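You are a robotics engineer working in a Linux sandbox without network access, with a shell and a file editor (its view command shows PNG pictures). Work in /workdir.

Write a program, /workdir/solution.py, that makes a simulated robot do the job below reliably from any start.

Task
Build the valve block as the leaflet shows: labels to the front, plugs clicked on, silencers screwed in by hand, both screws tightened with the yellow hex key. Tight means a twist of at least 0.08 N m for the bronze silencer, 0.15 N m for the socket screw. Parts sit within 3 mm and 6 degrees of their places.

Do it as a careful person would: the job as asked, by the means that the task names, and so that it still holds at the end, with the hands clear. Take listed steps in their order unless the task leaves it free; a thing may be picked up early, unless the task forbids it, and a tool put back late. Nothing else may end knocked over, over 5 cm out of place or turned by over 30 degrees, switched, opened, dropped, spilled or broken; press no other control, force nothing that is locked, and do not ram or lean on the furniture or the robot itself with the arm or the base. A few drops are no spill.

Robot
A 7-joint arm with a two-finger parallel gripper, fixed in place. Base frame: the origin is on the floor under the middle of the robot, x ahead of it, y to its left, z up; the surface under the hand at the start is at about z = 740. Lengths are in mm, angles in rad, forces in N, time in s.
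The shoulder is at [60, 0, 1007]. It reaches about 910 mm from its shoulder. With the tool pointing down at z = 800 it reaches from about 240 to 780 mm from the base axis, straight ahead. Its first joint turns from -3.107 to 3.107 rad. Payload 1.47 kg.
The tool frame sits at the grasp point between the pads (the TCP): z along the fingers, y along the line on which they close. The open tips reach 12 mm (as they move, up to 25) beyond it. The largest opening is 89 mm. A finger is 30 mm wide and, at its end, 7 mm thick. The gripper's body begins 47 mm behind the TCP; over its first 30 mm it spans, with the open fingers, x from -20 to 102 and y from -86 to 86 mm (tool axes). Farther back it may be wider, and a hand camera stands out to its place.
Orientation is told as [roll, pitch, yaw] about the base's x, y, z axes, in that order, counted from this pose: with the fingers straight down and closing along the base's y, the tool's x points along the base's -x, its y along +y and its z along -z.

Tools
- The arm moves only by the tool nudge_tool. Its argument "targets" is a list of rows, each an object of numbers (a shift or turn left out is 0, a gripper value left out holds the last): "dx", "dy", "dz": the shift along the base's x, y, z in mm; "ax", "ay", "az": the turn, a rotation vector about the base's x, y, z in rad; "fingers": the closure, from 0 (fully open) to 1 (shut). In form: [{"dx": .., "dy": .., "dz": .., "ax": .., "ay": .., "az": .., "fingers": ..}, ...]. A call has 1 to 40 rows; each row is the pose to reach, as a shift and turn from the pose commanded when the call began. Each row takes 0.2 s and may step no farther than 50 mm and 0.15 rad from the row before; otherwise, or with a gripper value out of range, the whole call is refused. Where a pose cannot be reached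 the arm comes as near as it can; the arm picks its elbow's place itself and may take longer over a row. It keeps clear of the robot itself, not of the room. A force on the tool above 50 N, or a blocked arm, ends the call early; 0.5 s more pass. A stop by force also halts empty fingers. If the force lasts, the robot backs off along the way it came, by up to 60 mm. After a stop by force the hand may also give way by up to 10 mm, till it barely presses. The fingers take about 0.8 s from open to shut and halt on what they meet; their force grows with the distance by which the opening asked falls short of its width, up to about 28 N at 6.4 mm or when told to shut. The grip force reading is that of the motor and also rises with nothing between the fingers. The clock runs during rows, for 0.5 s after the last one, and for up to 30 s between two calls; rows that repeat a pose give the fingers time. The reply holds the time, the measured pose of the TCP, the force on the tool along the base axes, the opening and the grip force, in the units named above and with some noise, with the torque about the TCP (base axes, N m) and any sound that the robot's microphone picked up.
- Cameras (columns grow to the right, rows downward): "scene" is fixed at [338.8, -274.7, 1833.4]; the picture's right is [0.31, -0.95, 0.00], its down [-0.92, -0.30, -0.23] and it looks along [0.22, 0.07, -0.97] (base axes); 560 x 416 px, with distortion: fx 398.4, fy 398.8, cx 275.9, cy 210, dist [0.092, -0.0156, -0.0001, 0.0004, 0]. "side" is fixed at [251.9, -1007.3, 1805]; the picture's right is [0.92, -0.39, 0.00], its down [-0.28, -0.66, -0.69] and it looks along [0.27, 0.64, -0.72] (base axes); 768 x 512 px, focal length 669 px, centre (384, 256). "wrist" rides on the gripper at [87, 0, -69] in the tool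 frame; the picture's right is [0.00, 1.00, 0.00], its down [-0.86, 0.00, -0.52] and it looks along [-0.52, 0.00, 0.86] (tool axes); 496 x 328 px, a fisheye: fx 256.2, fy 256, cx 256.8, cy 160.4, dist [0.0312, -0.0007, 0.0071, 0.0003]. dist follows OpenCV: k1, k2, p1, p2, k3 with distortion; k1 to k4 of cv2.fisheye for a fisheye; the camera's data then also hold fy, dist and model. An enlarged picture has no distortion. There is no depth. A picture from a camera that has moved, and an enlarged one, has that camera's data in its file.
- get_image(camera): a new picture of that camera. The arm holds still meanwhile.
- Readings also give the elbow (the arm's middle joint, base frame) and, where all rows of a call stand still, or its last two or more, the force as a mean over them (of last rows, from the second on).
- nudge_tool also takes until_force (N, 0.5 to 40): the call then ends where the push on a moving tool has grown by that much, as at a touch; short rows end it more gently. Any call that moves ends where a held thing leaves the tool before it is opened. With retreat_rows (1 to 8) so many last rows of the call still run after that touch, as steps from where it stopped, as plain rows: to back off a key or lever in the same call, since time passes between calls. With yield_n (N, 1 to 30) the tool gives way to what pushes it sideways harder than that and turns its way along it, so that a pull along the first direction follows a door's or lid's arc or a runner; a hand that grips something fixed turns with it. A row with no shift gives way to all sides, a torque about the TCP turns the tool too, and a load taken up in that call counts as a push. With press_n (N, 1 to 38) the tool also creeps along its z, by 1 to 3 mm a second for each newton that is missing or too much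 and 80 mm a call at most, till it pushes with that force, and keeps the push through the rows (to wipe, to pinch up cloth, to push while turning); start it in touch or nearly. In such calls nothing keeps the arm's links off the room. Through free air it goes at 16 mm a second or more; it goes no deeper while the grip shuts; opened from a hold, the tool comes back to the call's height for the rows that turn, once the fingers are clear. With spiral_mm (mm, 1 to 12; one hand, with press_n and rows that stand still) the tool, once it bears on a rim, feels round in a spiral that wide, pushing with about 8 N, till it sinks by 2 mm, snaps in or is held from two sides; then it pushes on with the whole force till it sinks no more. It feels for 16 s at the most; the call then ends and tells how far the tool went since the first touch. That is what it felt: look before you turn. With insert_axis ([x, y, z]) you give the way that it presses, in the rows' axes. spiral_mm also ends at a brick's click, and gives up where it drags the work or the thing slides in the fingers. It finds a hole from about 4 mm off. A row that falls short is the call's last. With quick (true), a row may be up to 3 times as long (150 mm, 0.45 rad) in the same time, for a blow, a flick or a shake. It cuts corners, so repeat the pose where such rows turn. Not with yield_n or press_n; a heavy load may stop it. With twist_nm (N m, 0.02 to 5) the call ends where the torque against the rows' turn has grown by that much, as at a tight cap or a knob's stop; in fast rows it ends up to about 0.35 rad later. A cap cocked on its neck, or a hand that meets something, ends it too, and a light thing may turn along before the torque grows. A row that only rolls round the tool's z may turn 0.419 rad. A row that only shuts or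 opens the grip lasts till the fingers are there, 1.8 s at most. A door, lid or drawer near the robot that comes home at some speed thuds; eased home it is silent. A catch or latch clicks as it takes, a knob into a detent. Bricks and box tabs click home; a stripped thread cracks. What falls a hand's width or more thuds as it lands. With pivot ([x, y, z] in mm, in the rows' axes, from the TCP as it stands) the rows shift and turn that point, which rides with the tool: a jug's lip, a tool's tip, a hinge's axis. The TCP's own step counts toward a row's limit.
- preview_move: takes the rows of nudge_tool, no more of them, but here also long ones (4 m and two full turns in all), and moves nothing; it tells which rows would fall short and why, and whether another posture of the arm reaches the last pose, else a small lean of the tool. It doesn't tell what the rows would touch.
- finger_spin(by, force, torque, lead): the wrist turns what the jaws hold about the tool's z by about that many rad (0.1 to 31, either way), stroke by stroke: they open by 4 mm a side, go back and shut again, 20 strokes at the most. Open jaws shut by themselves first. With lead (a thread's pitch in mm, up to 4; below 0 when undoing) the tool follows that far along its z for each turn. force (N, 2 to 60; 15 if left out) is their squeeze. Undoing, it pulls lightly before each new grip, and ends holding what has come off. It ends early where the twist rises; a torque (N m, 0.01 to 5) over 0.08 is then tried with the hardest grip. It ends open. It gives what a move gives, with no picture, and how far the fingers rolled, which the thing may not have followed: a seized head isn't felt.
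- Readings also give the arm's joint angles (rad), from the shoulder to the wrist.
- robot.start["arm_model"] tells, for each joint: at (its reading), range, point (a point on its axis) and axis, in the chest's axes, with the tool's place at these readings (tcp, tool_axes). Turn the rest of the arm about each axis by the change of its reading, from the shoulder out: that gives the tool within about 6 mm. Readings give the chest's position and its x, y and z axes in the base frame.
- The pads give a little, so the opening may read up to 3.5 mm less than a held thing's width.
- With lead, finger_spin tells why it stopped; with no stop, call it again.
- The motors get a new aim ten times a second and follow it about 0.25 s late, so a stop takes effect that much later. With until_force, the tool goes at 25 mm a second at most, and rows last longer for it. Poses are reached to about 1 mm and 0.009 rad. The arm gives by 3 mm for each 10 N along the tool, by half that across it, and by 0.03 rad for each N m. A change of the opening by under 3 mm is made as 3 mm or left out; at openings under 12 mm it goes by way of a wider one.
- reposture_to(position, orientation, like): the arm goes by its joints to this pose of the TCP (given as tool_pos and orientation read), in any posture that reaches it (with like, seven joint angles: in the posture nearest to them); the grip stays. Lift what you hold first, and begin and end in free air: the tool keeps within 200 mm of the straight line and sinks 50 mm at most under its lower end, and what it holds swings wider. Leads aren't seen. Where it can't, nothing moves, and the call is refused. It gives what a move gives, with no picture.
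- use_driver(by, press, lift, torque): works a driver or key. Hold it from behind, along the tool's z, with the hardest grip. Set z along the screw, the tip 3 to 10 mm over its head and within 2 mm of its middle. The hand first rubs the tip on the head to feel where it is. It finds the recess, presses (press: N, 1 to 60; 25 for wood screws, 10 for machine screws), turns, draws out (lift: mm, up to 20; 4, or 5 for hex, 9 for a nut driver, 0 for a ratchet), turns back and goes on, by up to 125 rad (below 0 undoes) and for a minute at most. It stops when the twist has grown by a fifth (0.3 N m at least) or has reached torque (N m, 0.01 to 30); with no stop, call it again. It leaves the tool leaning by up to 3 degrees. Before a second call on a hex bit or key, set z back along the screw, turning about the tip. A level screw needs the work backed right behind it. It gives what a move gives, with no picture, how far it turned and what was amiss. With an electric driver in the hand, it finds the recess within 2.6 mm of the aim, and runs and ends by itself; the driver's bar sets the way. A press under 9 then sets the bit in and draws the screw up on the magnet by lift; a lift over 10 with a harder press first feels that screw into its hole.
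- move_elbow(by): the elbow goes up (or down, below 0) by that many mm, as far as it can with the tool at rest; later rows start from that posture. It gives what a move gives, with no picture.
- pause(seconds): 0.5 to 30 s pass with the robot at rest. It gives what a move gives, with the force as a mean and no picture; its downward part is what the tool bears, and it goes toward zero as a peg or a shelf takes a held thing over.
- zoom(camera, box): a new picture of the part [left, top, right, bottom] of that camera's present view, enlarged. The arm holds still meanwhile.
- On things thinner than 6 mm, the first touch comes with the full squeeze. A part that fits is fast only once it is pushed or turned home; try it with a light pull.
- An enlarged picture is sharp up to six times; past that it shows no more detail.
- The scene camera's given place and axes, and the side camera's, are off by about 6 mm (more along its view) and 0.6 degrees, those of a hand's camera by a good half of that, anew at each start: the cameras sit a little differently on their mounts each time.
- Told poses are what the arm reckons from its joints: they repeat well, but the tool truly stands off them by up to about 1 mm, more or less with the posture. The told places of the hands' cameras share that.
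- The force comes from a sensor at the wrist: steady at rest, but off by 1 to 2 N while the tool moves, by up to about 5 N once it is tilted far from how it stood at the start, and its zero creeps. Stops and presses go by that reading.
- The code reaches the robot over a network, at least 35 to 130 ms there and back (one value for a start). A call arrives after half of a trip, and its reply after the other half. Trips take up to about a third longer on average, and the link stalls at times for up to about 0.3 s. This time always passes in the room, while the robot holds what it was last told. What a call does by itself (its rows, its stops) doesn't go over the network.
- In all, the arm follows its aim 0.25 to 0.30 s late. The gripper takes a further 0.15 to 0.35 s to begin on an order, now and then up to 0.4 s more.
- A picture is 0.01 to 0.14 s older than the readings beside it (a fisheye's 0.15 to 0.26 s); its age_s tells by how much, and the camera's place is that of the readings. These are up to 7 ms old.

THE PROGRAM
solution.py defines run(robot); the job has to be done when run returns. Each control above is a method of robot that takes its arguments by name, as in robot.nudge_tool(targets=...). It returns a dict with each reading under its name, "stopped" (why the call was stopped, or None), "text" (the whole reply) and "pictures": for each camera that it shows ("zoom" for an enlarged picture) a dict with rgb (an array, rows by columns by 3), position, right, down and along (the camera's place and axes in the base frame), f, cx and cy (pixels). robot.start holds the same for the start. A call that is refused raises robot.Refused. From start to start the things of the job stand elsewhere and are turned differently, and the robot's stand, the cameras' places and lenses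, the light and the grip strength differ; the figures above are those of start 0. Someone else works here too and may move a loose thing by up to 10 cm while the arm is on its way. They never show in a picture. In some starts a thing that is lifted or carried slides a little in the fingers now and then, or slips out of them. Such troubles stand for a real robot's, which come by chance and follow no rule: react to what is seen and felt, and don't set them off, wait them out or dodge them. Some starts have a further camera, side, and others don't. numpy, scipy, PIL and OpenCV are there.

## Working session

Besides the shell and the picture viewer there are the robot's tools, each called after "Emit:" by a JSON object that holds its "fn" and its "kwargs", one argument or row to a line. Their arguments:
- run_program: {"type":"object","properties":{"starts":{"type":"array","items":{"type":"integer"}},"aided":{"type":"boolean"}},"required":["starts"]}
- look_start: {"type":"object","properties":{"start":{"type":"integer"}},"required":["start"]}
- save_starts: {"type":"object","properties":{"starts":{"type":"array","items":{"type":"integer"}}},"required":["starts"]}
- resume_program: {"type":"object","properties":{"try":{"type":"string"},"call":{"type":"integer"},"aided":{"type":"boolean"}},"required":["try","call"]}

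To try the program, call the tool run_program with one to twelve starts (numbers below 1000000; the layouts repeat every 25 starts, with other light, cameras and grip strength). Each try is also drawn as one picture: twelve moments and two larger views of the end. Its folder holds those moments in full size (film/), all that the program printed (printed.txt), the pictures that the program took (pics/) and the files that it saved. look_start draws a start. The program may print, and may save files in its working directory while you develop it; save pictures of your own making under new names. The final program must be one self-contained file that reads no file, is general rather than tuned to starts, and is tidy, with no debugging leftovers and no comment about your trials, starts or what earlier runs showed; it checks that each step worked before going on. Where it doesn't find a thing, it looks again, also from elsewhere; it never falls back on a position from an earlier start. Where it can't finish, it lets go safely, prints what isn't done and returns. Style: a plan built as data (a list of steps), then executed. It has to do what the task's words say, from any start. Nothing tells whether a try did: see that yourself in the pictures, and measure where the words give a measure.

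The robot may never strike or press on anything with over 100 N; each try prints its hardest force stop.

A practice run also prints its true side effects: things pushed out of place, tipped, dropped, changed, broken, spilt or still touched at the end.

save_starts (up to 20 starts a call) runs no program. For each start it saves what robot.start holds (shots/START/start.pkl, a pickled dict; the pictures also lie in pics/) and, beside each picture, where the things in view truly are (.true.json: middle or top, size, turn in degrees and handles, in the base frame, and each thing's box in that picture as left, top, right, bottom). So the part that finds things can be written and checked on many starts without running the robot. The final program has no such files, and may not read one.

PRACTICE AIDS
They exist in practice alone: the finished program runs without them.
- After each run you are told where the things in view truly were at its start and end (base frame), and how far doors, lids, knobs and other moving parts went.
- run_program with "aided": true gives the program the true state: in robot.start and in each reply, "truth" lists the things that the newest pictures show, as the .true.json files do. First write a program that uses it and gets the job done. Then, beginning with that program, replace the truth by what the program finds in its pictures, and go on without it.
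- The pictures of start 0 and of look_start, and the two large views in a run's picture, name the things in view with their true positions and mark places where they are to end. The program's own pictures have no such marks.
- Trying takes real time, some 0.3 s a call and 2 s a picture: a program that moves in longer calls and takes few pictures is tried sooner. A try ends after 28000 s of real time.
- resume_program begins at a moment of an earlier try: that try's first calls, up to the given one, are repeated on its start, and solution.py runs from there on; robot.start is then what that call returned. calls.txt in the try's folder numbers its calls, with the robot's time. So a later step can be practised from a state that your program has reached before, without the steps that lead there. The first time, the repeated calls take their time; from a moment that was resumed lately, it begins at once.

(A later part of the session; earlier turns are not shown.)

```bash
cd /workdir && cat src/i_hand.py
```

```text
# ---------------------------------------------------------------- looking, moving and picking

WIDE = [115, 0, 399, 220]       # the part of the hand camera's picture that lies in front of the fingers


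def lookout(x, y, yaw, lean=0.0):
    return pose((x, y, 1065 + 40 * lean), turn(Y * -lean) @ hand_down(Z, yaw)[:3, :3])


# Rounds of poses, each of which shows the bench in another way. The first pose faces the leaflet.
ROUNDS = [[lookout(560, 80 * way, -QUARTER * way, 0.8), lookout(562, 270 * way, QUARTER * way), lookout(600, 10 * way, QUARTER * way),
           lookout(562, -250 * way, QUARTER * way), lookout(540, -469 * way, QUARTER * way, 0.2)] for way in (1, -1)]
ROUNDS.append([lookout(400, y, math.copysign(QUARTER, y)) for y in (480, 230, 1, -230, -480)])


def squared(frame, hold):
    """A thing's pose in the tool frame once the pads have centred it and set it square between them."""
    axis = frame[:3, :3] @ hold.axis
    frame = swung(frame, carry(frame, hold.heart), np.cross(axis, Y * np.sign(axis[1])))
    return shifted(frame, -Y * carry(frame, hold.heart)[1])


class Hand:
    """Finds things, and picks them up and sets them down. `in_hand` is the held thing's pose in the tool frame."""

    def __init__(self, robot):
        self.arm, self.world = Arm(robot), World()
        self.eye = Eye(robot.start['pictures']['wrist'], self.arm.tool)
        self.hold = self.in_hand = None

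    @property
    def load(self):
        return [Placed(self.world.held.shape, self.in_hand)] if self.world.held else []

    @property
    def held_pose(self):
        return self.arm.tool @ self.in_hand

    def check_grip(self):
        held = self.world.held
        if held and self.arm.opening < self.hold.width - 4.5:
            self.world.held = None
            self.world.lost_at = np.r_[self.arm.tool[:2, 3], BENCH]
            raise Trouble(f'the {held.kind.name} slipped out of the fingers')

    def move(self, *goals, **options):
        """Goes straight through the goals, where nothing should be in the way."""
        arrived = self.arm.go(*goals, **options)
        self.check_grip()
        if not arrived:
            raise Trouble(f'the hand did not get there: {self.arm.stopped}')

    def rise(self, by=HOVER, **options):
        goals = (shifted(self.arm.aim, Z * by * share) for share in (1, 0.7, 0.4))
        self.move(next((goal for goal in goals if joints_for(goal, roll_limit=4) is not None), self.arm.aim), **options)

    def travel(self, goal, opening=None):
        """Takes the hand to a pose, over whatever is in the way."""
        arm, room, posture = self.arm, Room(self.world.things), joints_for(goal)
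        widest = max(arm.opening, opening or 0)
        if posture is None:
            raise Trouble('a pose is out of reach')
        if np.abs(posture - arm.joints)[[0, 1, 3, 5, 6]].max() < 0.5 and all(
                room.for_load(tool, widest, self.load) > 6 for tool in between(arm.aim, goal, 15)):
            return self.move(goal, opening=opening)
        way = route(room, arm.aim, goal, arm.joints, widest, self.load)
        if way is None:
            raise Trouble('there is no clear way for the hand')
        first, last = way
        if first is not arm.aim:
            self.move(first)
        try:
            arrived = arm.reposture(last, joints_for(last))
        except arm.robot.Refused:
            arrived = self.detour(last)
        self.check_grip()
        if not arrived:
            raise Trouble(f'the hand did not get there: {arm.stopped}')
        return self.move(goal, opening=opening)

    def detour(self, goal):
        """Changes the posture high over the middle of the bench, for a move too wide to be made in one."""
        start, end = joints_for(self.arm.aim, roll_limit=4), joints_for(goal)
        high = joints_for(lookout(520, 0, QUARTER))
        high[[0, 6]] = (start + end)[[0, 6]] / 2
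        return self.arm.reposture(tool_at(high), high) and self.arm.reposture(goal, end)

    def picture(self, box):
        picture = self.arm.robot.zoom(camera='wrist', box=box)['pictures']['zoom']
        view = View(picture, self.arm.tool, self.arm.opening, self.eye)
        trace('view', view)  # dev
        return view

    def photo(self, point, radius):
        return self.picture(self.eye.box(carry(invert(self.arm.tool @ self.eye.mount), point), radius))

    def view_from(self, tool):
        self.travel(tool)
        return self.picture(WIDE)

    def look_at(self, point, radius, distance, side=None):
        room = Room(self.world.things)
        for farther in (1, 1.3, 1.7):
            for tool in viewpoints(point, distance * farther, side, self.arm.joints):
                if room.for_hand(tool, self.arm.opening) > 18 and room.for_load(tool, self.arm.opening, self.load) > 18:
                    self.travel(tool)
                    return self.photo(point, radius)
        raise Trouble('there is no room to look from')

    def look_round(self):
        """Finds the manifold and the leaflet, calibrates the camera on the manifold, and then finds the rest."""
        world, views = self.world, []
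        world.things = []
        for tools in ROUNDS:
            views += [self.view_from(tool) for tool in tools]
            colour = np.median(np.vstack([view.rgb.reshape(-1, 3) for view in views[1:5]]), axis=0)
            self.eye.cast = (colour / colour[1]).astype(np.float32)
            world.notice(views[-len(tools):], (LEAFLET, MANIFOLD, STAND, KEY), LOOSE)
            if world.of(MANIFOLD) and world.of(LEAFLET):
                break
        else:
            raise Trouble('the manifold or the leaflet is not to be seen')
        (manifold,), (leaflet,) = world.of(MANIFOLD), world.of(LEAFLET)
        along = heading(manifold.pose[:, 0])
        close = [self.look_at(carry(manifold.pose, (x, 0, 0)), 0.5 * distance, distance, along + side)
                 for x, distance, side in ((0, 270, 0.6), (50, 190, -0.3), (0, 270, HALF - 0.6), (-50, 190, HALF + 0.3))]
        manifold.pose = guesses(MANIFOLD, [manifold.pose], close[::2], (), LOOSE)[0].pose
        disagreement = calibrate(self.eye, manifold, close)
        trace('calibrated', disagreement, manifold.pose, self.eye.mount)  # dev
        if disagreement > 1.2:
            raise Trouble('the views of the manifold disagree')
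        leaflet.pose = guesses(LEAFLET, [LEAFLET.standing(leaflet.pose[:3, :3], leaflet.middle, BENCH)], views, (), most=1)[0].pose
        leaflet.fixed = True
        world.things = [manifold, leaflet]
        world.review(views)
        self.search(KINDS, ROUNDS[1:2])

    def search(self, kinds, rounds=ROUNDS):
        """Looks for the missing things of these kinds: first where one was lost, then all over the bench."""
        spot, self.world.lost_at = self.world.lost_at, None
        looks = [functools.partial(self.look_at, spot, 150, 310, side) for side in (QUARTER, -QUARTER) if spot is not None]
        for look in looks + [functools.partial(self.view_from, tool) for tools in rounds for tool in tools]:
            if not any(map(self.world.lacks, kinds)):
                break
            self.world.review([look()])

    def choose(self, kind, serves):
        """The loose thing of a kind that is easiest to pick, and the pick for it, which may be None."""
        if self.world.lost_at is not None or not self.world.loose(kind):
            self.search([kind])
        things = sorted(self.world.loose(kind), key=lambda thing: (thing.failures, norm(thing.middle - self.arm.tool[:3, 3])))
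        if not things:
            raise Trouble(f'no {kind.name} is to be seen')
        plans = [(thing, plan_pick(self.world, thing, serves, self.arm.joints)) for thing in things]
        return min(plans, key=lambda plan: (plan[0].failures, plan[1] is None, bool(plan[1]) and plan[1].goal is not None))

    def home_in(self, thing, pick, serves):
        """Looks closely at a thing till its pose is certain, and ends over it with the pick to make."""
        side, lead = None, math.inf
        for _ in range(6):
            if pick and lead >= 15:
                self.travel(shifted(pick.pose @ pick.grip, Z * HOVER), pick.opening)
                view = self.photo(thing.middle, thing.shape.radius + 22)
            else:
                side = heading(thing.pose[:, 1]) + 0.4 if side is None else side + HALF * 0.8
                view = self.look_at(thing.middle, thing.shape.radius + 22, 130 + thing.shape.radius, side)
            spot, lead = np.r_[thing.middle[:2], BENCH], self.world.examine(thing, view)
            if lead is None:
                self.world.lost_at = spot
                raise Trouble(f'the {thing.kind.name} is not where it was')
            pick = plan_pick(self.world, thing, serves, self.arm.joints)
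            if lead >= 15 and pick is None:
                break
            if lead >= 15 and norm(twist_of(invert(shifted(pick.pose @ pick.grip, Z * HOVER)) @ view.tool) * LEVER) < 15:
                return pick
        thing.failures += 1
        raise Trouble(f'no sure way to pick the {thing.kind.name} was found')

    def take(self, thing, pick):
        """Comes down on a thing, makes sure that it is still there, grips it and lifts it."""
        arm, kind, tool, screens = self.arm, thing.kind, pick.pose @ pick.grip, self.world.besides(thing)
        self.move(shifted(tool, Z * HOVER), opening=pick.opening)
        there = arm.go(tool, step=5, until_force=4)
        if there:
            view = self.photo(thing.middle, thing.shape.radius + 8)
            frame, proof = settle(thing.shape, pick.pose, view, RESTING, screens=screens)
            trace('before closing', proof, kind.gap(frame, pick.pose))  # dev
            there = proof.paint > 0.6 and proof.edges > 0.45 and kind.gap(frame, pick.pose) < 3.5
        if there:
            arm.grip(0)
            there = -4 < arm.opening - pick.hold.width < 1.6
        if not there:
            thing.failures += 0.4
            arm.grip(max(pick.opening, opened(arm.opening)))
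            self.move(shifted(arm.aim, Z * (tool[2, 3] + HOVER - arm.aim[2, 3])))
            raise Trouble(f'the fingers did not find the {kind.name} as it was seen')
        self.world.things.remove(thing)
        thing.pose, thing.views = pick.pose, []
        self.world.held, self.hold, self.in_hand = thing, pick.hold, squared(invert(arm.tool) @ frame, pick.hold)
        self.rise()

    def sight_held(self, view, height_known=False):
        """Corrects the held thing's pose from a view. It may have slid and turned between the pads."""
        shape, frame, screens = self.world.held.shape, view.tool @ self.in_hand, self.world.things
        across = view.tool[:3, 1]
        basis = pose(frame[:3, 3], np.c_[np.cross(across, Z), across, Z])
        firm = (2, 0.5, 0.1 if height_known else 0.3, 0.004, 0.02, 0.004)
        loose = (4, 0.5, 0.1 if height_known else 4, 0.004, 0.1, 0.004)
        found = [settle(shape, frame, view, firm, basis, screens)]
        if found[0][1].edges < 0.8:
            slid = [swung(shifted(frame, Z * -drop), view.tool[:3, 3], across * angle)
                    for drop in ((0,) if height_known else (0, 5, 10)) for angle in (0, -0.15, 0.15)]
            found += [settle(shape, start, view, loose, basis, screens) for start in slid]
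        best = int(np.argmax([proof.merit + 40 * (not index) for index, (_, proof) in enumerate(found)]))
        trace('held', best, twist_of(invert(basis) @ found[best][0] @ invert(frame) @ basis), found[0][1], found[best][1])  # dev
        self.in_hand = invert(view.tool) @ found[best][0]

    def bring(self, frame, **options):
        """Takes the held thing straight to a pose, and makes up for what the arm falls short of it."""
        self.move(frame @ invert(self.in_hand), **options)
        short = (frame - self.held_pose)[:3, 3] * (1, 1, 0)
        if norm(short) > 0.35:
            self.move(shifted(self.arm.aim, short))

    def feel_down(self, depth, force=3.0, step=1.2):
        """Lowers the hand till it bears on something, by a depth at most. Tells whether it does."""
        bears = not self.arm.go(shifted(self.arm.aim, Z * -depth), step=step, until_force=force)
        self.check_grip()
        return bears

    def let_go(self, frame, rise=HOVER):
        """Opens the fingers from a thing that now stands at this pose, and lifts the hand off."""
        thing, self.world.held = self.world.held, None
        thing.pose = frame
        self.world.things.append(thing)
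        self.arm.grip(opened(self.hold.width))
        self.rise(rise)
        return thing

    def set_down(self, goal):
        held = self.world.held
        self.travel(shifted(goal, Z * 30) @ invert(self.in_hand))
        self.sight_held(self.photo(carry(self.held_pose, held.shape.middle), held.shape.radius + 10))
        if self.arm.go(shifted(goal, Z * 5) @ invert(self.in_hand), step=4, until_force=4):
            self.feel_down(12)
        self.check_grip()
        self.let_go(held.kind.standing(goal[:3, :3], carry(self.held_pose, held.kind.heart), BENCH))
```

```bash
cd /workdir && cat src/j_work.py src/k_run.py dev/harness.py dev/build.py
```

```text
# ---------------------------------------------------------------- fitting the parts

# How a thing goes into its seat. Heights over the seat: where to stop and look, where it stops if it misses, and under
# which it has entered. Then how far to the front to feel for the rim, the spacing of the tries, and the push home.
Way = namedtuple('Way', 'hover rim entry aside spacing push')
WAYS = {
    SILENCER: Way(32, 7, 5.6, -5, 1.5, 0),
    VALVE: Way(44, 7, 3, 3.5, 1.3, 8),
    BLANK: Way(44, 7, 3, 3.5, 1.3, 8),
    PLUG: Way(30, 7, 3.5, 3.5, 0.9, 25),
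    BAR: Way(34, 4.5, 2, 4, 1.4, 6),
    SCREW: Way(34, 17, 10, 0, 2.5, 0),
    KEY: Way(18, 4.8, 1.6, 4.5, 1.6, 0),
}
INTO_STAND = Way(58, 44, 30, 0, 1.8, 0)
TRIES = [0 * X] + [reach * level(step * math.pi / 3 + twisted) for reach, twisted in ((1, 0), (1.73, HALF / 6), (2, 0))
                   for step in (0, 3, 1, 4, 2, 5)]
LOCAL = (2, 2, 0.1, 0.002, 0.002, 0.01)         # the slack of a mounted thing, seen from a new posture of the arm

# A thread's pitch, how deep the fingers take its head, and the twist (N m) to which it is tightened.
Thread = namedtuple('Thread', 'pitch bite twist')
THREADS = {SILENCER: Thread(1.3, 8, 0.14), SCREW: Thread(1.25, 6.5, 0.28)}
SOCKET_FLOOR = 3.2      # over the underside of a screw's head
HEXAGON = math.pi / 3


class Fitter(Hand):
    """Carries out the steps of the plan. Each can be begun anew after it has raised Trouble."""

    def __init__(self, robot):
        super().__init__(robot)
        self.key_home = None        # the key's pose in its holder's frame

    def seat(self, place):
        return self.world.of(MANIFOLD)[0].pose @ pose(place)

    def sight(self, base, seat, height_known):
        """From one picture, corrects the held thing's pose, and gives the seat as it lies on its base."""
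        held = self.world.held
        middle = (carry(self.held_pose, held.kind.heart if held.kind is BAR else Z * 10) + seat[:3, 3]) / 2
        view = self.photo(middle, 0.7 * held.shape.radius + 28)
        screens = [*self.world.besides(base), Placed(held.shape, self.held_pose)]
        frame, proof = settle(base.shape, base.pose, view, LOCAL, pose(seat[:3, 3]), screens)
        trace('base', base.kind.name, (frame @ invert(base.pose) @ seat - seat)[:3, 3], proof)  # dev
        self.sight_held(view, height_known)
        return frame @ invert(base.pose) @ seat

    def height_over(self, seat):
        return self.held_pose[2, 3] - seat[2, 3]

    def approach(self, base, seat, way):
        """Brings the held thing over its seat, and finds how low it hangs by a touch on the rim."""
        self.travel(shifted(seat, Z * way.hover) @ invert(self.in_hand))
        seen = self.sight(base, seat, False)
        beside = shifted(seen, self.seat(Z)[:3, 1] * -way.aside)
        self.bring(shifted(beside, Z * way.hover))
        if self.arm.go(shifted(self.arm.aim, Z * (way.rim + 4 - way.hover)), step=4, until_force=4) and way.aside:
            if not self.feel_down(12):
                self.rise()
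                raise Trouble(f'the {self.world.held.kind.name} did not touch its seat')
        self.check_grip()
        trace('rim', self.height_over(seat) - way.rim, self.arm.stopped)  # dev
        if abs(self.height_over(seat) - way.rim) > 6:
            self.rise()
            self.world.lost_at = seat[:3, 3]
            raise Trouble(f'the {self.world.held.kind.name} met something over its seat')
        if way.aside:
            self.in_hand = invert(self.arm.tool) @ shifted(self.held_pose, Z * (way.rim - self.height_over(seat)))
            self.rise(3)

    def enter(self, base, seat, way):
        """Tries the held thing at its seat and then round it, till it goes in. Gives the seat as seen."""
        seen, aside = self.sight(base, seat, bool(way.aside)), self.arm.tool[:3, 1]
        for spot in TRIES:
            self.bring(shifted(seen, Z * (way.rim + 2.5) + way.spacing * (spot[0] * np.cross(aside, Z) + spot[1] * aside)))
            self.feel_down(way.rim + 6)
            if self.world.held.kind is KEY and way is not INTO_STAND:
                self.seek_hexagon(seen, way)
            trace('tap', spot * way.spacing, (self.held_pose - seen)[:3, 3], self.arm.force)  # dev
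            if self.height_over(seat) < way.entry:
                return seen
            self.rise(max(way.rim + 2.5 - self.height_over(seat), 2))
        self.rise()
        raise Trouble(f'the {self.world.held.kind.name} does not go into its seat')

    def seek_hexagon(self, seat, way):
        """Turns the key, bearing lightly, till it drops into the socket or a sixth of a turn has gone by."""
        start = shifted(self.arm.aim, Z * -2.5)
        for angle in (0.3, 0.6, 0.9, 1.2):
            if self.height_over(seat) < way.entry:
                return
            self.arm.go(swung(start, seat[:3, 3], Z * -angle), twist_nm=0.12)
            if self.arm.force[2] < 2.5:
                self.feel_down(way.rim)
                start[2, 3] = self.arm.aim[2, 3] - 2.5

    def put_away(self):
        """Puts what the hand holds back into a holder, or else on a free spot of the bench."""
        world, kind, grip = self.world, self.world.held.kind, invert(self.in_hand)
        room, holder = Room(world.things), world.of(STAND if kind is KEY else TRAY)
        berths = [berth for berth in world.berths(kind) if all(norm((berth - thing.pose)[:3, 3]) > 15 for thing in world.besides(*holder))]
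        seats = [holder[0].pose @ self.key_home] if kind is KEY and berths else [each for berth in berths for each in variants(kind, berth)]
        for seat in sorted(seats, key=lambda seat: norm(turn_of(invert(seat) @ self.held_pose))):
            if room.takes(seat @ grip, opened(self.hold.width), least=1.5):
                way = INTO_STAND if kind is KEY else WAYS[kind]._replace(aside=0)
                self.approach(holder[0], seat, way)
                return self.let_go(self.enter(holder[0], seat, way))
        spots = free_spots(room, kind, self.arm.tool[:3, 3])
        for rest in (frame[:3, :3] for rest in kind.rests for frame in variants(kind, pose(axes=rest))):
            if abs(rest[2] @ self.hold.axis) < 0.05:
                for goal in put_down(kind, self.hold, grip, rest, room, spots, self.arm.joints):
                    return self.set_down(goal)
        raise Trouble(f'there is no place to put the {kind.name} down')

    def fetch(self, kind, seat):
        """Ends with a thing of this kind in a grip that suits a seat. Gives the like of the seat to go for."""
        def suited(hold, grip):
            return seat_for(Room([thing for thing in self.world.things if thing.fixed or thing.kind is not kind]), kind, seat, hold, grip)

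        def serves(hold, grip):
            return suited(hold, grip) is not None

        held = self.world.held
        if held and (held.kind is not kind or held.failures >= 1 or not serves(self.hold, invert(self.in_hand))):
            self.put_away()
        for _ in range(5):
            if self.world.held and serves(self.hold, invert(self.in_hand)):
                return suited(self.hold, invert(self.in_hand))
            if self.world.held:
                self.put_away()
            thing, pick = self.choose(kind, serves)
            pick = self.home_in(thing, pick, serves)
            trace('pick', kind.name, pick.pose, pick.hold.width, pick.grip, pick.goal)  # dev
            if kind is KEY and self.key_home is None and self.world.of(STAND):
                stand = self.world.of(STAND)[0].pose
                self.key_home = pose(Z * -44, turn(Z * heading((invert(stand) @ pick.pose)[:, 0])))
            thing.failures = 0
            self.take(thing, pick)
            if pick.goal is not None:
                self.set_down(pick.goal)
        raise Trouble(f'no grip on the {kind.name} would serve')

    def twist_about(self, axis):
        """The twist with which the work holds back a clockwise turn."""
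        return (self.arm.moment + np.cross((self.arm.tool[:3, 3] - axis) / 1000, self.arm.force))[2]

    def wind(self, axis, angle, goal, step):
        """Turns clockwise about an upright by an angle at most. Gives how far it went and whether the twist came."""
        arm, start, unloaded = self.arm, self.arm.aim, self.twist_about(axis)
        gone = wary = 0.0
        while gone < angle - 0.02:
            ahead = min(gone + 0.035, angle) if gone < wary else angle
            angles = [*np.linspace(gone, ahead, math.ceil((ahead - gone) / step) + 1)[1:], ahead]
            arrived = arm.follow([swung(start, axis, Z * -each) for each in angles], twist_nm=0.07 if gone >= wary else 0.3)
            self.check_grip()
            gone += wrap(-turn_of(arm.aim[:3, :3] @ start[:3, :3].T)[2] - ahead) + ahead - gone if not arrived else ahead - gone
            felt = self.twist_about(axis) - unloaded
            trace('wind', gone, felt, arm.force, arm.stopped)  # dev
            if felt > goal:
                arm.go(swung(arm.aim, axis, Z * 0.05))
                return gone, True
            if not arrived or felt > 0.05:
                wary = gone + 0.2
        return gone, False

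    def swing(self, axis, angle):
        """Turns the hand, which is clear of the work, about an upright."""
        start = self.arm.aim
        rows = [swung(start, axis, Z * each) for each in np.linspace(0, angle, math.ceil(abs(angle) / 0.28) + 1)]
        if not self.arm.follow(rows[1:] + rows[-1:], quick=True):
            self.check_grip()
            raise Trouble(f'the hand did not turn: {self.arm.stopped}')

    def measure(self, thing, seat, slack, view=None):
        """Where a picture shows a thing that should be on a seat, in the seat's frame; None if it is not there."""
        view = view or self.photo(carry(seat, thing.shape.middle), thing.shape.radius + 22)
        manifold, screens = self.world.of(MANIFOLD)[0], self.world.besides(thing)
        drift = fit(manifold.shape, manifold.pose, [view], LOCAL, pose(seat[:3, 3]), 2.5, self.world.besides(manifold)) @ invert(manifold.pose)
        frame, proof = settle(thing.shape, drift @ thing.pose, view, slack, screens=screens)
        trace('measured', thing.kind.name, (drift @ seat - seat)[:3, 3], twist_of(invert(drift @ seat) @ thing.kind.like(frame, seat)), proof)  # dev
        return invert(drift @ seat) @ thing.kind.like(frame, seat) if proof.paint > 0.6 and proof.edges > 0.5 else None

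    def mount(self, kind, place, on):
        """Puts a part on its seat, pushes it home or starts its thread, and checks that it is there."""
        world, way, nominal = self.world, WAYS[kind], self.seat(place)
        if world.mounted(kind, nominal):
            return
        seat = self.fetch(kind, nominal)
        base = min((thing for thing in world.of(on) if thing.fixed), key=lambda thing: norm((thing.pose - seat)[:3, 3]))
        world.held.failures += 0.5
        self.arm.heard = []
        self.approach(base, seat, way)
        seen = self.enter(base, seat, way)
        if way.push:
            self.feel_down(way.push / 2 + 4, way.push, 0.8)
        height = self.height_over(seat)
        trace('home', height, self.arm.heard)  # dev
        if kind in THREADS:
            high, low = sector(Room(world.things), self.arm.aim, seen[:3, 3], opened(self.hold.width))
            self.move(shifted(self.arm.aim, Z * -1.2))
            height -= self.wind(seen[:3, 3], min(high - low, 3.0), THREADS[kind].twist, 0.14)[0] * THREADS[kind].pitch / math.tau
        thing = self.let_go(shifted(nominal, Z * height * (kind in THREADS)), 40)
        found = self.measure(thing, thing.pose, (1, 1, 0.5, 0.01, 0.01, 0.03))
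        if found is None or kind.gap(found, np.eye(4)) > 2.8:
            world.things.remove(thing)
            world.lost_at = seat[:3, 3]
            raise Trouble(f'the {kind.name} is not on its seat')
        thing.fixed, thing.clicked = True, bool(self.arm.heard)

    def press_home(self, kind, place):
        """Presses on a plug with the shut fingers if it has not been heard to click."""
        seat = self.seat(place)
        plug, top = self.world.mounted(kind, seat), kind.shape.hull[:, 2].max()
        if not plug.clicked:
            self.arm.heard = []
            self.travel(hand_down(carry(seat, Z * (top + tip_depth(0) + 8)), heading(seat[:, 0]) + HALF), 0)
            self.feel_down(30, 28, 1)
            self.rise()
            trace('pressed', self.arm.heard)  # dev
            found = self.measure(plug, seat, (0.5, 0.5, 1, 0.01, 0.01, 0.03))
            if not self.arm.heard and (found is None or found[2, 3] > 0.8):
                raise Trouble(f'the {kind.name} has not clicked on')

    def turn_by_hand(self, kind, place, proud):
        """Turns a threaded part with the fingers: till it is tight, or only till it stands `proud` mm over its seat."""
        seat, thread, hold = self.seat(place), THREADS[kind], HOLDS[kind][0]
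        thing, opening = self.world.mounted(kind, seat), opened(hold.width)
        over = kind.shape.hull[:, 2].max() - thread.bite + tip_depth(hold.width)
        room = Room(self.world.besides(thing))
        high, low = sector(room, hand_down(seat[:3, 3] + Z * (over + proud), 0), seat[:3, 3], opening)
        for _ in range(4):
            self.travel(hand_down(thing.pose[:3, 3] + Z * (over + 25), high), opening)
            view = self.photo(thing.middle, 40)
            found = self.measure(thing, seat, (0.3, 0.3, 3, 0.003, 0.003, 0.01), view)
            if found is None:
                thing.fixed = False
                raise Trouble(f'the {kind.name} is not in its thread')
            thing.pose = shifted(seat, Z * found[2, 3])
            if proud and found[2, 3] < proud + 0.8:
                return
            axis = settle(kind.shape, thing.pose, view, LOCAL, screens=self.world.besides(thing))[0][:3, 3]
            self.move(hand_down(axis + Z * over, high), step=5, until_force=5)
            to_go = (found[2, 3] - (proud or -2.5)) / thread.pitch * math.tau
            while to_go > 0.3:
                self.arm.grip(0)
                if abs(self.arm.opening - hold.width) > 3:
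                    raise Trouble(f'the fingers missed the {kind.name}')
                gone, tight = self.wind(axis, min(high - low, to_go), thread.twist / 2 if proud else thread.twist, 0.14 if proud else 0.1)
                self.arm.grip(opening)
                to_go -= gone
                thing.pose = shifted(seat, Z * max(thing.pose[2, 3] - seat[2, 3] - gone * thread.pitch / math.tau, 0))
                if tight:
                    self.rise(25)
                    return self.check_tight(thing, seat)
                if to_go > 0.3:
                    self.swing(axis, gone)
                    self.move(hand_down(np.r_[axis[:2], thing.pose[2, 3] + over], high))
            self.rise(25)
        raise Trouble(f'the {kind.name} does not run down')

    def check_tight(self, thing, seat):
        found = self.measure(thing, seat, (0.3, 0.3, 3, 0.003, 0.003, 0.01))
        if found is None or found[2, 3] > 1.8:
            raise Trouble(f'the {thing.kind.name} has stuck short of its seat')
        thing.pose = seat

    def tighten_with_key(self, kind, place):
        """Turns a screw with the key, stroke by stroke, till it is tight."""
        seat, thread, way = self.seat(place), THREADS[kind], WAYS[KEY]
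        screw = self.world.mounted(kind, seat)
        socket = first = self.fetch(KEY, shifted(screw.pose, Z * SOCKET_FLOOR))
        high, low = sector(Room(self.world.things), socket @ invert(self.in_hand), socket[:3, 3], self.hold.width)
        self.approach(screw, socket, way)
        for _ in range(12):
            axis = self.enter(screw, socket, way)[:3, 3]
            used = wrap(heading(first[:, 0]) - heading(self.held_pose[:, 0]))
            gone, tight = self.wind(axis, high - low - used, thread.twist, 0.1)
            screw.pose = shifted(seat, Z * max(screw.pose[2, 3] - seat[2, 3] - gone * thread.pitch / math.tau, 0))
            if not tight:
                self.move(swung(self.arm.aim, axis, Z * 0.04))
            self.rise(way.rim + 4)
            if tight:
                self.rise(12)
                return self.check_tight(screw, seat)
            back = HEXAGON * math.floor((used + gone) / HEXAGON)
            self.swing(axis, back)
            socket = pose(screw.pose[:3, 3] + Z * SOCKET_FLOOR, turn(Z * heading(self.held_pose[:, 0])))
        raise Trouble(f'the {kind.name} does not get tight')

    def return_key(self):
        """Puts the key back into its holder, turned as it was."""
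        stand = self.world.of(STAND)
        if not stand:
            self.search([STAND])
        if self.world.held:
            self.put_away()
        keys = self.world.of(KEY)
        if not keys or not self.world.berthed(KEY, keys[0].pose):
            raise Trouble('the key is not in its holder')

    def inspect(self):
        """Looks at the finished block from both ends, and leaves the hand clear of it."""
        manifold = self.world.of(MANIFOLD)[0]
        for x, side in ((-55, HALF + 0.5), (55, -0.5)):
            view = self.look_at(carry(manifold.pose, (x, 0, 30)), 90, 200, heading(manifold.pose[:, 0]) + side)
            for thing in self.world.things:
                if thing.fixed and thing.kind in WAYS and carry(invert(manifold.pose), thing.middle)[0] * x >= -1:
                    found = self.measure(thing, thing.pose, (1.5, 1.5, 0.5, 0.01, 0.01, 0.03), view)
                    if found is None or thing.kind.gap(found, np.eye(4)) > 3:
                        raise Trouble(f'a {thing.kind.name} is not on its seat')
        self.withdraw()

    def withdraw(self):
        self.travel(lookout(520, 0, math.copysign(QUARTER, -self.arm.tool[1, 0])))

    def leave(self):
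        """Puts down what the hand holds, as well as can be, and takes the hand away."""
        for action in (self.put_away, self.lower_and_open, self.withdraw):
            try:
                if self.world.held or action == self.withdraw:
                    action()
            except (Trouble, self.arm.robot.Refused):
                pass

    def lower_and_open(self):
        spots = free_spots(Room(self.world.things), self.world.held.kind, self.arm.tool[:3, 3])
        if spots:
            self.travel(hand_down(spots[0] + Z * 160, QUARTER))
        self.feel_down(self.arm.aim[2, 3] - BENCH, 4, 4)
        self.let_go(self.held_pose)


# ---------------------------------------------------------------- the job

Step = namedtuple('Step', 'words skill details')
PLAN = [Step('find the parts', Fitter.look_round, ())]
for end, port in zip(('left', 'right'), PORTS):
    PLAN += [Step(f'start the {end} silencer in its port', Fitter.mount, (SILENCER, (*port, 0), MANIFOLD)),
             Step(f'screw the {end} silencer tight by hand', Fitter.turn_by_hand, (SILENCER, (*port, 0), 0))]
for number, x in enumerate(STATIONS[:3], 1):
    PLAN += [Step(f'put a valve on station {number}', Fitter.mount, (VALVE, (x, 0, 0), MANIFOLD))]
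PLAN += [Step('put the blanking block on station 4', Fitter.mount, (BLANK, (STATIONS[3], 0, 0), MANIFOLD))]
for number, x in enumerate(STATIONS[:3], 1):
    PLAN += [Step(f'put a plug on valve {number}', Fitter.mount, (PLUG, (x, 14, 34), VALVE)),
             Step(f'see that plug {number} has clicked on', Fitter.press_home, (PLUG, (x, 14, 34)))]
PLAN += [Step('lay the clamp bar on its posts', Fitter.mount, (BAR, (0, -12, 34), MANIFOLD))]
for end, post in zip(('left', 'right'), POSTS):
    PLAN += [Step(f'start the {end} screw in its post', Fitter.mount, (SCREW, (*post, 48), BAR)),
             Step(f'run the {end} screw down', Fitter.turn_by_hand, (SCREW, (*post, 48), 1.5))]
for end, post in zip(('left', 'right'), POSTS):
    PLAN += [Step(f'tighten the {end} screw with the key', Fitter.tighten_with_key, (SCREW, (*post, 48)))]
PLAN += [Step('put the key back', Fitter.return_key, ()), Step('check the finished block', Fitter.inspect, ())]
ATTEMPTS = 8


def carry_out(fitter, step):
    for _ in range(ATTEMPTS):
        try:
            step.skill(fitter, *step.details)
            return True
        except (Trouble, fitter.arm.robot.Refused) as trouble:
            print(f'{step.words}: {trouble}')
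    return False


def run(robot):
    fitter = Fitter(robot)
    for number, step in enumerate(PLAN):
        if not carry_out(fitter, step):
            fitter.leave()
            print('Not done:', '; '.join(rest.words for rest in PLAN[number:]))
            return
    print('The valve block is built.')


# ================================================================ dev harness
import builtins, pickle, copyreg, os, time, traceback, glob
np.set_printoptions(suppress=True, linewidth=250, precision=2)
class Dev:
    calls = 0; t = 0.0; log = open('log.txt', 'w'); views = []; fitter = None
def _fmt(a):
    if isinstance(a, np.ndarray) and a.shape == (4, 4):
        return '<%s yaw %.2f zz %.2f>' % (np.round(a[:3, 3], 1), heading(a[:, 0]), a[2, 2])
    if isinstance(a, Proof): return 'P(a%d s%.2f p%.2f e%.2f m%d)' % a
    if isinstance(a, (float, np.floating)): return '%.3f' % a
    if isinstance(a, np.ndarray) and a.shape == (6,): return '%s%s' % (np.round(a[:3], 2), np.array2string(a[3:], precision=3))
    if isinstance(a, str): return a.split(';')[0][:110] if a.startswith('stopped') else a
    return str(a)
def trace(*args):
    if args[0] == 'view':
        v, f = args[1], Dev.fitter
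        Dev.views.append(dict(call=Dev.calls, tool=v.tool, opening=f.arm.opening, f=v.focal, cx=v.centre[0], cy=v.centre[1], mount=f.eye.mount, cast=f.eye.cast,
                              things=[(t.kind.name, t.pose, t.fixed) for t in f.world.things], held=f.world.held and (f.world.held.kind.name, f.in_hand), truth=Dev.truth))
        pickle.dump(Dev.views, open('views.pkl', 'wb')); return
    builtins.print('%4d %6.1f' % (Dev.calls, Dev.t), *map(_fmt, args), file=Dev.log, flush=True)
def print(*args):
    builtins.print('[%d]' % Dev.calls, *args); trace('!!', *args)
class Counted:
    def __init__(self, robot): self._r = robot; self.start = robot.start; self.Refused = robot.Refused; Dev.truth = None
    def __getattr__(self, name):
        def call(**k):
            try: r = getattr(self._r, name)(**k)
            except self._r.Refused as e: trace('REFUSED', name, str(e)[:200]); raise
            Dev.calls += 1; Dev.t = r.get('time') or Dev.t; Dev.truth = r.get('truth')
            for l in r['text'].splitlines():
                if l.startswith('heard') or 'out of reach' in l or 'passed its limit' in l or 'left the' in l or 'short' in l: trace('>>', l[:200])
            return r
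        return call
def _state(f):
    th = lambda t: t and dict(t.__dict__, kind=t.kind.name, shape=None, views=[])
    return dict(things=[th(t) for t in f.world.things], held=th(f.world.held), mount=f.eye.mount, cast=f.eye.cast, lens={k: v for k, v in f.eye.lens.items()},
                arm={k: v for k, v in f.arm.__dict__.items() if k not in ('robot', 'reply')}, hold=f.hold and f.world.held and [h is f.hold for h in HOLDS[f.world.held.kind]].index(True),
                rest={k: v for k, v in f.__dict__.items() if k not in ('arm', 'world', 'eye', 'hold')}, calls=Dev.calls)
def _restore(robot, s):
    def th(d):
        k = next(k for k in KINDS if k.name == d['kind']); t = Thing(k, d['pose']); t.__dict__.update(d, kind=k, shape=k.shape); return t
    robot.start = dict(robot.start, pictures={'wrist': s['lens']}, **{'opening': 0, 'stopped': None, 'tool_pos': [0, 0, 0], 'orientation': [0, 0, 0], 'wrist_force': [0] * 3, 'moment': [0] * 3, 'joint angles': [0] * 7})
    f = Fitter(robot); f.__dict__.update(s['rest']); f.arm.__dict__.update(s['arm']); f.eye.mount, f.eye.cast = s['mount'], s['cast']
    f.world.things = [th(d) for d in s['things']]; f.world.held = s['held'] and th(s['held'])
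    f.hold = f.world.held and HOLDS[f.world.held.kind][s['hold']]; Dev.calls = s['calls']
    return f
def run(robot):
    robot = Counted(robot); first = 0
    if RESUME:
        first = RESUME[1]; fitter = _restore(robot, pickle.load(open('/workdir/runs/%s/state%02d.pkl' % RESUME, 'rb')))
    else: fitter = Fitter(robot)
    Dev.fitter = fitter
    try:
        for number, step in list(enumerate(PLAN))[first:LAST]:
            pickle.dump(_state(fitter), open('state%02d.pkl' % number, 'wb')); trace('==== step', number, step.words, 'cpu %.0f' % time.process_time())
            if number in SKIP: continue
            if not carry_out(fitter, step):
                fitter.leave(); print('Not done from step', number, step.words); return
        pickle.dump(_state(fitter), open('state%02d.pkl' % (number + 1), 'wb')); print('done')
    except Exception:
        trace(traceback.format_exc()); raise
"""build.py [prod] | [last=N] [resume=RUN:STEP] [skip=a,b]"""
import sys,glob,subprocess
a=dict(x.split('=') if '=' in x else (x,1) for x in sys.argv[1:])
s=''.join(open(f).read() for f in sorted(glob.glob('/workdir/src/*.py')))
if 'prod' in a:
    s=''.join(l for l in s.splitlines(True) if not l.rstrip().endswith('# dev')); assert 'trace' not in s
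else:
    r=a.get('resume'); r=r and (r.split(':')[0],int(r.split(':')[1]))
    s+='\nRESUME, LAST, SKIP = %r, %s, (%s)\n'%(r,a.get('last'),a['skip']+',' if 'skip' in a else '')+open('/workdir/dev/harness.py').read()
    if r:
        import pickle; print('resume at call',pickle.load(open('/workdir/runs/%s/state%02d.pkl'%r,'rb'))['calls'])
open(a.get('out','/workdir/solution.py'),'w').write(s); compile(s,'s','exec'); print(len(s.splitlines()),'lines')
```

```bash
cd /workdir && grep -v "noticed\|calib " runs/022_start2/log.txt | sed 's/stopped in row [0-9]*: the //' | cut -c1-150 | sed -n '176,330p'
```

```text
 389  713.8 held 0 [-0.53  0.49 -0.01][-0.001  0.013 -0.001] P(a552 s0.89 p0.97 e0.78 m125) P(a552 s0.89 p0.97 e0.78 m125)
 393  724.4 rim 0.105 force on the tool changed by as much as was asked
 395  725.4 base valve [-0.03 -0.68 -0.01] P(a1088 s0.85 p1.00 e0.92 m275)
 395  725.4 held 0 [ 0.09  0.05 -0.  ][-0.    -0.008 -0.   ] P(a548 s0.89 p0.98 e0.77 m124) P(a548 s0.89 p0.98 e0.77 m124)
 397  730.3 tap [0. 0. 0.] [ 0.19 -0.42  1.21] [-0.1  0.4  0.7]
 398  734.9 >> heard: snap
 398  734.9 home 0.103 ['heard: snap']
 401  737.3 measured plug [-0.38  0.02  0.01] [ 0.55 -0.07  0.08][-0.002  0.001 -0.013] P(a586 s1.00 p0.99 e0.82 m141)
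 401  737.3 ==== step 14 see that plug 3 has clicked on cpu 130
 401  737.3 ==== step 15 lay the clamp bar on its posts cpu 130
 404  741.5 examined clamp bar <[ 415.1 -135.3  740.2] yaw 0.51 zz 1.00> P(a4336 s1.00 p0.99 e0.93 m885) [(0, 0), (202, 30)]
 404  741.5 pick clamp bar <[ 415.  -135.4  740.4] yaw -2.63 zz 1.00> 26 <[44.   0.  27.9] yaw -0.00 zz -1.00> None
 407  746.3 before closing P(a4481 s1.00 p0.99 e0.84 m801) 0.581
 413  755.4 base manifold [0.31 0.03 0.01] P(a4783 s0.50 p0.99 e0.83 m545)
 413  755.4 held 0 [ 0.08  0.19 -0.23][ 0.    -0.005 -0.004] P(a4479 s1.00 p0.97 e0.85 m802) P(a4479 s1.00 p0.97 e0.85 m802)
 416  761.4 rim 0.403 force on the tool changed by as much as was asked
 418  762.5 base manifold [0.4  0.05 0.01] P(a4716 s0.52 p0.97 e0.82 m440)
 418  762.5 held 0 [0.19 0.02 0.02][ 0.001  0.003 -0.001] P(a4473 s1.00 p0.98 e0.81 m762) P(a4473 s1.00 p0.98 e0.81 m762)
 421  767.5 tap [0. 0. 0.] [-0.41  0.46  1.72] [-0.7  0.3 -1.5]
 422  769.6 home 0.222 []
 425  771.9 measured clamp bar [-0.44  0.25  0.02] [ 0.65  0.73 -0.1 ][-0.007  0.    -0.006] P(a4341 s1.00 p0.99 e0.96 m908)
 425  771.9 ==== step 16 start the left screw in its post cpu 133
 427  776.6 examined screw <[ 596.2 -273.1  766.1] yaw -0.04 zz 1.00> P(a179 s1.00 p0.99 e0.97 m88) [(0, 0)]
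 427  776.6 pick screw <[ 596.2 -273.1  766.1] yaw 3.12 zz 1.00> 13 <[ 0.  0. 27.] yaw 1.57 zz -1.00> None
 430  782.0 before closing P(a183 s1.00 p0.99 e0.92 m81) 0.296
 436  792.6 base clamp bar [ 0.66 -0.49  0.01] P(a1667 s0.41 p0.77 e0.99 m409)
 436  792.6 held 0 [ 0.6   0.31 -0.06][ 0.001 -0.022  0.   ] P(a233 s0.97 p0.94 e0.66 m51) P(a233 s0.97 p0.94 e0.66 m51)
 438  799.1 rim 4.269 None
 439  799.1 base clamp bar [ 0.85 -0.95  0.02] P(a1178 s0.30 p0.73 e0.91 m250)
 439  799.1 held 0 [-0.06  0.09 -0.06][-0.001  0.    -0.   ] P(a231 s0.96 p0.95 e0.66 m51) P(a231 s0.96 p0.95 e0.66 m51)
 442  808.1 tap [0. 0. 0.] [-0.41 -0.31  6.59] [-0.6  0.6  0.3]
 442  808.1 home 6.608 []
 444  814.9 wind 3.000 0.020 [-7.4  2.   3.2] None
 447  817.6 measured screw [-0.67 -0.47  0.  ] [ 0.24 -0.02  0.01][-0.003  0.003  0.001] P(a191 s1.00 p0.78 e0.95 m79)
 447  817.6 ==== step 17 run the left screw down cpu 146
 450  823.5 measured screw [-0.2  -0.42  0.01] [-0.07  0.05  5.39][-0.    -0.     0.001] P(a197 s1.00 p0.88 e0.91 m77)
 453  833.6 wind 3.796 0.011 [-3.4  0.   0.5] None
 458  847.2 wind 3.796 0.011 [-2.9  0.   0.4] None
 463  861.1 wind 3.796 -0.010 [-4.4  0.5  0.6] None
 468  875.3 wind 3.796 0.001 [-3.2 -0.5  0.6] None
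 473  889.0 wind 3.796 0.000 [-3.6  0.1  3.8] None
 478  898.4 wind 0.584 -0.001 [-2.5  0.3  0. ] None
 483  903.2 measured screw [ 0.21 -0.46  0.01] [-0.05  0.02  1.56][-0.    -0.     0.002] P(a182 s1.00 p0.85 e0.95 m80)
 483  903.2 ==== step 18 start the right screw in its post cpu 147
 486  907.8 examined screw <[ 606.2 -314.2  766.2] yaw -3.02 zz 1.00> P(a180 s1.00 p0.99 e0.96 m87) [(0, 0)]
 486  907.8 pick screw <[ 606.2 -314.2  766.2] yaw -0.25 zz 1.00> 13 <[ 0.  0. 27.] yaw 1.57 zz -1.00> None
 489  913.1 before closing P(a183 s1.00 p0.98 e0.92 m81) 0.207
 493  919.0 base clamp bar [ 0.94 -1.12  0.01] P(a926 s0.22 p0.93 e0.98 m246)
 493  919.0 held 0 [0.33 0.56 0.04][ 0.     0.011 -0.   ] P(a232 s0.96 p0.92 e0.68 m55) P(a232 s0.96 p0.92 e0.68 m55)
 495  925.6 rim 3.862 None
 496  925.6 base clamp bar [ 1.08 -0.87  0.  ] P(a766 s0.19 p0.90 e0.99 m191)
 496  925.6 held 0 [-0.13 -0.02  0.03][0.001 0.022 0.   ] P(a233 s0.95 p0.86 e0.74 m63) P(a233 s0.95 p0.86 e0.74 m63)
 498  933.6 tap [0. 0. 0.] [-0.16  0.35  6.91] [-0.1  0.9  0.3]
 498  933.6 home 6.916 []
 500  940.2 wind 3.000 -0.031 [-3.3  1.6  2.3] None
 503  943.0 measured screw [ 0.21 -0.29  0.01] [ 0.31  0.18 -0.04][-0.003  0.002 -0.   ] P(a198 s1.00 p0.78 e0.94 m80)
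 503  943.0 ==== step 19 run the right screw down cpu 158
 506  948.9 measured screw [ 0.43 -0.44  0.01] [-0.11  0.28  5.58][-0.    -0.001 -0.001] P(a197 s1.00 p0.69 e0.92 m72)
 509  959.2 wind 3.796 -0.009 [-0.7  3.3  0.3] None
 514  974.1 wind 3.796 0.020 [0.1 0.5 0.1] None
 519  989.2 wind 3.796 0.059 [ 2.7  0.3 -8.3] None
 524 1004.4 wind 3.796 -0.008 [-1.1  3.4 -0.2] None
 529 1018.5 wind 3.796 0.011 [-1.3  3.3 -0.1] None
 534 1028.9 wind 1.529 0.010 [-3.4  1.6  4.1] None
 539 1035.1 measured screw [ 0.62 -0.34  0.01] [-0.1   0.27  1.43][-0.    -0.001 -0.003] P(a182 s1.00 p0.68 e0.95 m75)
 539 1035.1 ==== step 20 tighten the left screw with the key cpu 159
 542 1040.5 examined hex key <[ 695.1 -216.   748. ] yaw 1.21 zz 1.00> P(a2863 s1.00 p0.96 e0.92 m469) [(0, 0)]
 542 1040.5 pick hex key <[ 695.  -216.   747.9] yaw 1.21 zz 1.00> 76 <[  0.    0.  104.7] yaw -1.57 zz -1.00> None
 545 1045.1 before closing P(a3206 s1.00 p0.95 e0.84 m464) 0.757
 551 1054.3 base screw [-0.17 -0.38 -0.  ] P(a148 s1.00 p0.66 e0.93 m63)
 551 1054.3 held 0 [-0.11  0.41  0.  ][-0.001  0.008 -0.002] P(a1540 s0.47 p0.94 e0.96 m373) P(a1540 s0.47 p0.94 e0.96 m373)
 555 1060.0 rim 0.190 force on the tool changed by as much as was asked
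 557 1061.0 base screw [-0.26  0.02 -0.  ] P(a115 s1.00 p0.57 e0.94 m50)
 557 1061.0 held 0 [-0.28  0.11  0.01][-0.001  0.004 -0.003] P(a1794 s0.55 p0.94 e0.93 m387) P(a1794 s0.55 p0.94 e0.93 m387)
 564 1071.0 tap [0. 0. 0.] [-0.11  0.23 -0.39] [0.6 1.2 0.6]
 565 1077.7 wind 2.896 0.003 [-2.5  0.2 -1.1] None
 569 1083.0 base screw [-0.34 -0.44 -0.  ] P(a123 s1.00 p0.59 e0.93 m61)
 569 1083.0 held 0 [0.18 0.1  0.  ][ 0.001 -0.003  0.001] P(a1788 s0.54 p0.93 e0.90 m369) P(a1788 s0.54 p0.93 e0.90 m369)
 576 1092.8 tap [0. 0. 0.] [1.96 0.37 4.49] [-0.4  0.3  3.6]
 583 1104.1 tap [1.6 0.  0. ] [-1.04 -0.19  3.09] [-1.2  0.8  3. ]
 591 1116.4 tap [-1.6  0.   0. ] [1.32 0.95 4.19] [-1.1  0.4  3.8]
 600 1129.9 tap [0.8  1.39 0.  ] [-1.12 -0.37  2.89] [-0.1  1.4  0.4]
 607 1141.6 tap [-0.8  -1.39  0.  ] [1.15 2.33 3.89] [-1.   0.6  2.9]
 615 1153.9 tap [-0.8   1.39  0.  ] [ 1.81 -0.37  3.79] [-0.3  1.7  2.8]
 624 1167.6 tap [ 0.8  -1.39  0.  ] [-0.86 -0.37  2.59] [ 0.4 -1.4  3.8]
 631 1179.2 tap [2.4  1.38 0.  ] [-1.41 -1.76  3.49] [-0.3  0.8  3.6]
 640 1192.8 tap [-2.4  -1.38  0.  ] [2.6  2.41 3.49] [-1.4  0.4  3.6]
 648 1205.8 tap [0.   2.77 0.  ] [ 1.4  -2.63  3.39] [0.5 0.9 3.9]
 656 1218.7 tap [-0.   -2.77  0.  ] [-1.14  2.51  3.29] [-0.7  0.1  2.8]
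 664 1231.1 tap [-2.4   1.38  0.  ] [ 3.19 -0.05  3.19] [0.3 1.1 2.8]
 672 1243.6 tap [ 2.4  -1.38  0.  ] [-2.9   0.03  3.19] [-0.1  0.2  3.2]
 679 1255.0 tap [3.2 0.  0. ] [-2.3  -0.67  3.39] [-0.7  0.3  4.1]
 686 1266.4 tap [-3.2  0.   0. ] [3.85 1.87 3.19] [-0.8  0.9  3.5]
 694 1278.9 tap [1.6  2.77 0.  ] [-1.14 -3.49  3.39] [-0.3  0.6  3.8]
 701 1290.5 tap [-1.6  -2.77  0.  ] [0.76 3.06 3.29] [-0.5  1.   3.3]
 709 1303.0 tap [-1.6   2.77  0.  ] [ 3.52 -1.63  3.39] [-0.9  1.4  4.1]
 716 1313.9 tap [ 1.6  -2.77  0.  ] [-0.75 -0.74  0.3 ] [ 2.2  0.2 -0.5]
 717 1318.4 wind 1.253 0.021 [-0.3 -0.1 -0.6] torque grew by the amount asked
 718 1319.4 wind 1.288 0.064 [-1.9 -1.2  1. ] None
 719 1320.5 wind 1.323 0.065 [-2.4 -1.   1. ] None
 720 1321.5 wind 1.358 0.055 [-2.2 -0.7  0.8] None
 721 1322.6 wind 1.393 0.056 [-2.5 -1.8  1. ] None
 722 1323.6 wind 1.428 0.065 [-2.7 -1.6  0.8] None
 723 1324.7 wind 1.463 0.065 [-2.6 -1.   0.9] None
 724 1325.7 wind 1.498 0.075 [-2.7 -0.7  1.3] None
 725 1326.8 wind 1.533 0.076 [-2.6 -1.5  1. ] None
 726 1327.8 wind 1.568 0.074 [-2.4 -1.8  1.3] None
 727 1328.8 wind 1.603 0.086 [-2.9 -0.9  1.2] None
 728 1329.9 wind 1.638 0.076 [-2.6 -1.3  1. ] None
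 729 1330.9 wind 1.673 0.084 [-2.2 -1.1 -0.5] None
 730 1332.0 wind 1.708 0.124 [-1.7 -0.9 -0.4] None
 731 1333.0 wind 1.743 0.134 [-2.1 -0.6 -0.8] None
 732 1334.1 wind 1.778 0.134 [-2.2 -1.4 -0.5] None
 733 1335.1 wind 1.813 0.144 [-2.  -0.9 -0.8] None
 734 1336.2 wind 1.848 0.155 [-2. -1. -1.] None
 735 1337.2 wind 1.883 0.165 [-1.9 -1.1 -0.4] None
 736 1338.3 wind 1.918 0.165 [-2.4 -1.2 -1.1] None
 737 1339.3 wind 1.953 0.174 [-1.9 -1.1 -1. ] None
 738 1340.3 wind 1.988 0.176 [-2.8  0.  -1.7] None
 739 1341.4 wind 2.023 0.186 [-2.8 -0.2 -1.6] None
 740 1342.4 wind 2.058 0.177 [-3.  -0.2 -1.4] None
 741 1343.5 wind 2.093 0.168 [-3.5  0.  -0.8] None
 742 1344.5 wind 2.128 0.176 [-3.  -0.2 -1.5] None
 743 1345.6 wind 2.163 0.186 [-2.8  0.  -1.4] None
 744 1346.6 wind 2.198 0.196 [-2.8 -0.1 -1.5] None
 745 1347.7 wind 2.233 0.206 [-3.2 -0.2 -0.8] None
 746 1348.7 wind 2.268 0.216 [-3.1 -0.4 -1.6] None
 747 1349.7 wind 2.303 0.227 [-3.1  0.8 -1.6] None
 748 1350.8 wind 2.338 0.236 [-3.2  0.3 -1.2] None
 749 1351.8 wind 2.373 0.257 [-3.5  0.5 -1.2] None
 750 1352.9 wind 2.408 0.245 [-3.1  0.4 -0.8] None
 751 1353.9 wind 2.443 0.266 [-3.2  0.4 -0.9] None
 752 1355.0 wind 2.478 0.266 [-4.2  0.  -0.8] None
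 753 1356.0 wind 2.513 0.294 [-3.  -0.1 -1. ] None
 757 1359.1 measured screw [-1.01  0.05  0.01] [ 0.02  0.18 -0.22][-0.    -0.     0.001] P(a172 s1.00 p0.76 e0.96 m79)
 757 1359.1 ==== step 21 tighten the right screw with the key cpu 161
 760 1365.8 base screw [ 0.71 -0.35 -0.  ] P(a147 s1.00 p0.63 e0.94 m64)
 760 1365.8 held 0 [-0.91  0.07  0.03][ 0.001  0.01  -0.003] P(a1261 s0.38 p0.91 e0.97 m345) P(a1261 s0.38 p0.91 e0.97 m345)
 764 1371.5 rim -0.141 force on the tool changed by as much as was asked
 766 1372.5 base screw [ 0.5  -0.19 -0.  ] P(a131 s1.00 p0.63 e0.93 m52)
 766 1372.5 held 0 [-0.14  0.04 -0.  ][ 0.001  0.002 -0.001] P(a1808 s0.55 p0.94 e0.96 m404) P(a1808 s0.55 p0.94 e0.96 m404)
 768 1376.3 tap [0. 0. 0.] [ 0.32 -0.46 -0.2 ] [-0.4  0.8  0.5]
 769 1389.7 wind 3.457 -0.009 [-0.8  1.1  0.1] torque grew by the amount asked
 770 1390.8 wind 3.492 0.011 [-0.6  1.5 -0.1] None
 771 1391.8 wind 3.527 0.051 [-1.   2.  -0.1] None
 772 1392.8 wind 3.562 0.051 [-0.6  1.3 -0.2] None
 773 1393.9 wind 3.597 0.051 [-0.8  1.6 -0.3] None
 774 1394.9 wind 3.632 0.051 [-0.7  1.2 -0.4] None
 775 1396.0 wind 3.667 0.051 [-0.9  1.3 -0.1] None
 776 1397.0 wind 3.702 0.061 [-0.7  1.1 -0.1] None
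 777 1398.1 wind 3.737 0.051 [-0.7  2.   0. ] None
 778 1399.1 wind 3.772 0.050 [-0.7  1.2 -0.1] None
 779 1400.2 wind 3.798 0.060 [-0.6  1.2  0.3] None
 783 1405.6 base screw [ 0.52 -0.5  -0.  ] P(a118 s1.00 p0.54 e0.91 m57)
 783 1405.6 held 0 [ 0.26 -0.01  0.02][ 0.001 -0.007  0.004] P(a1795 s0.55 p0.92 e0.96 m396) P(a1795 s0.55 p0.92 e0.96 m396)
```

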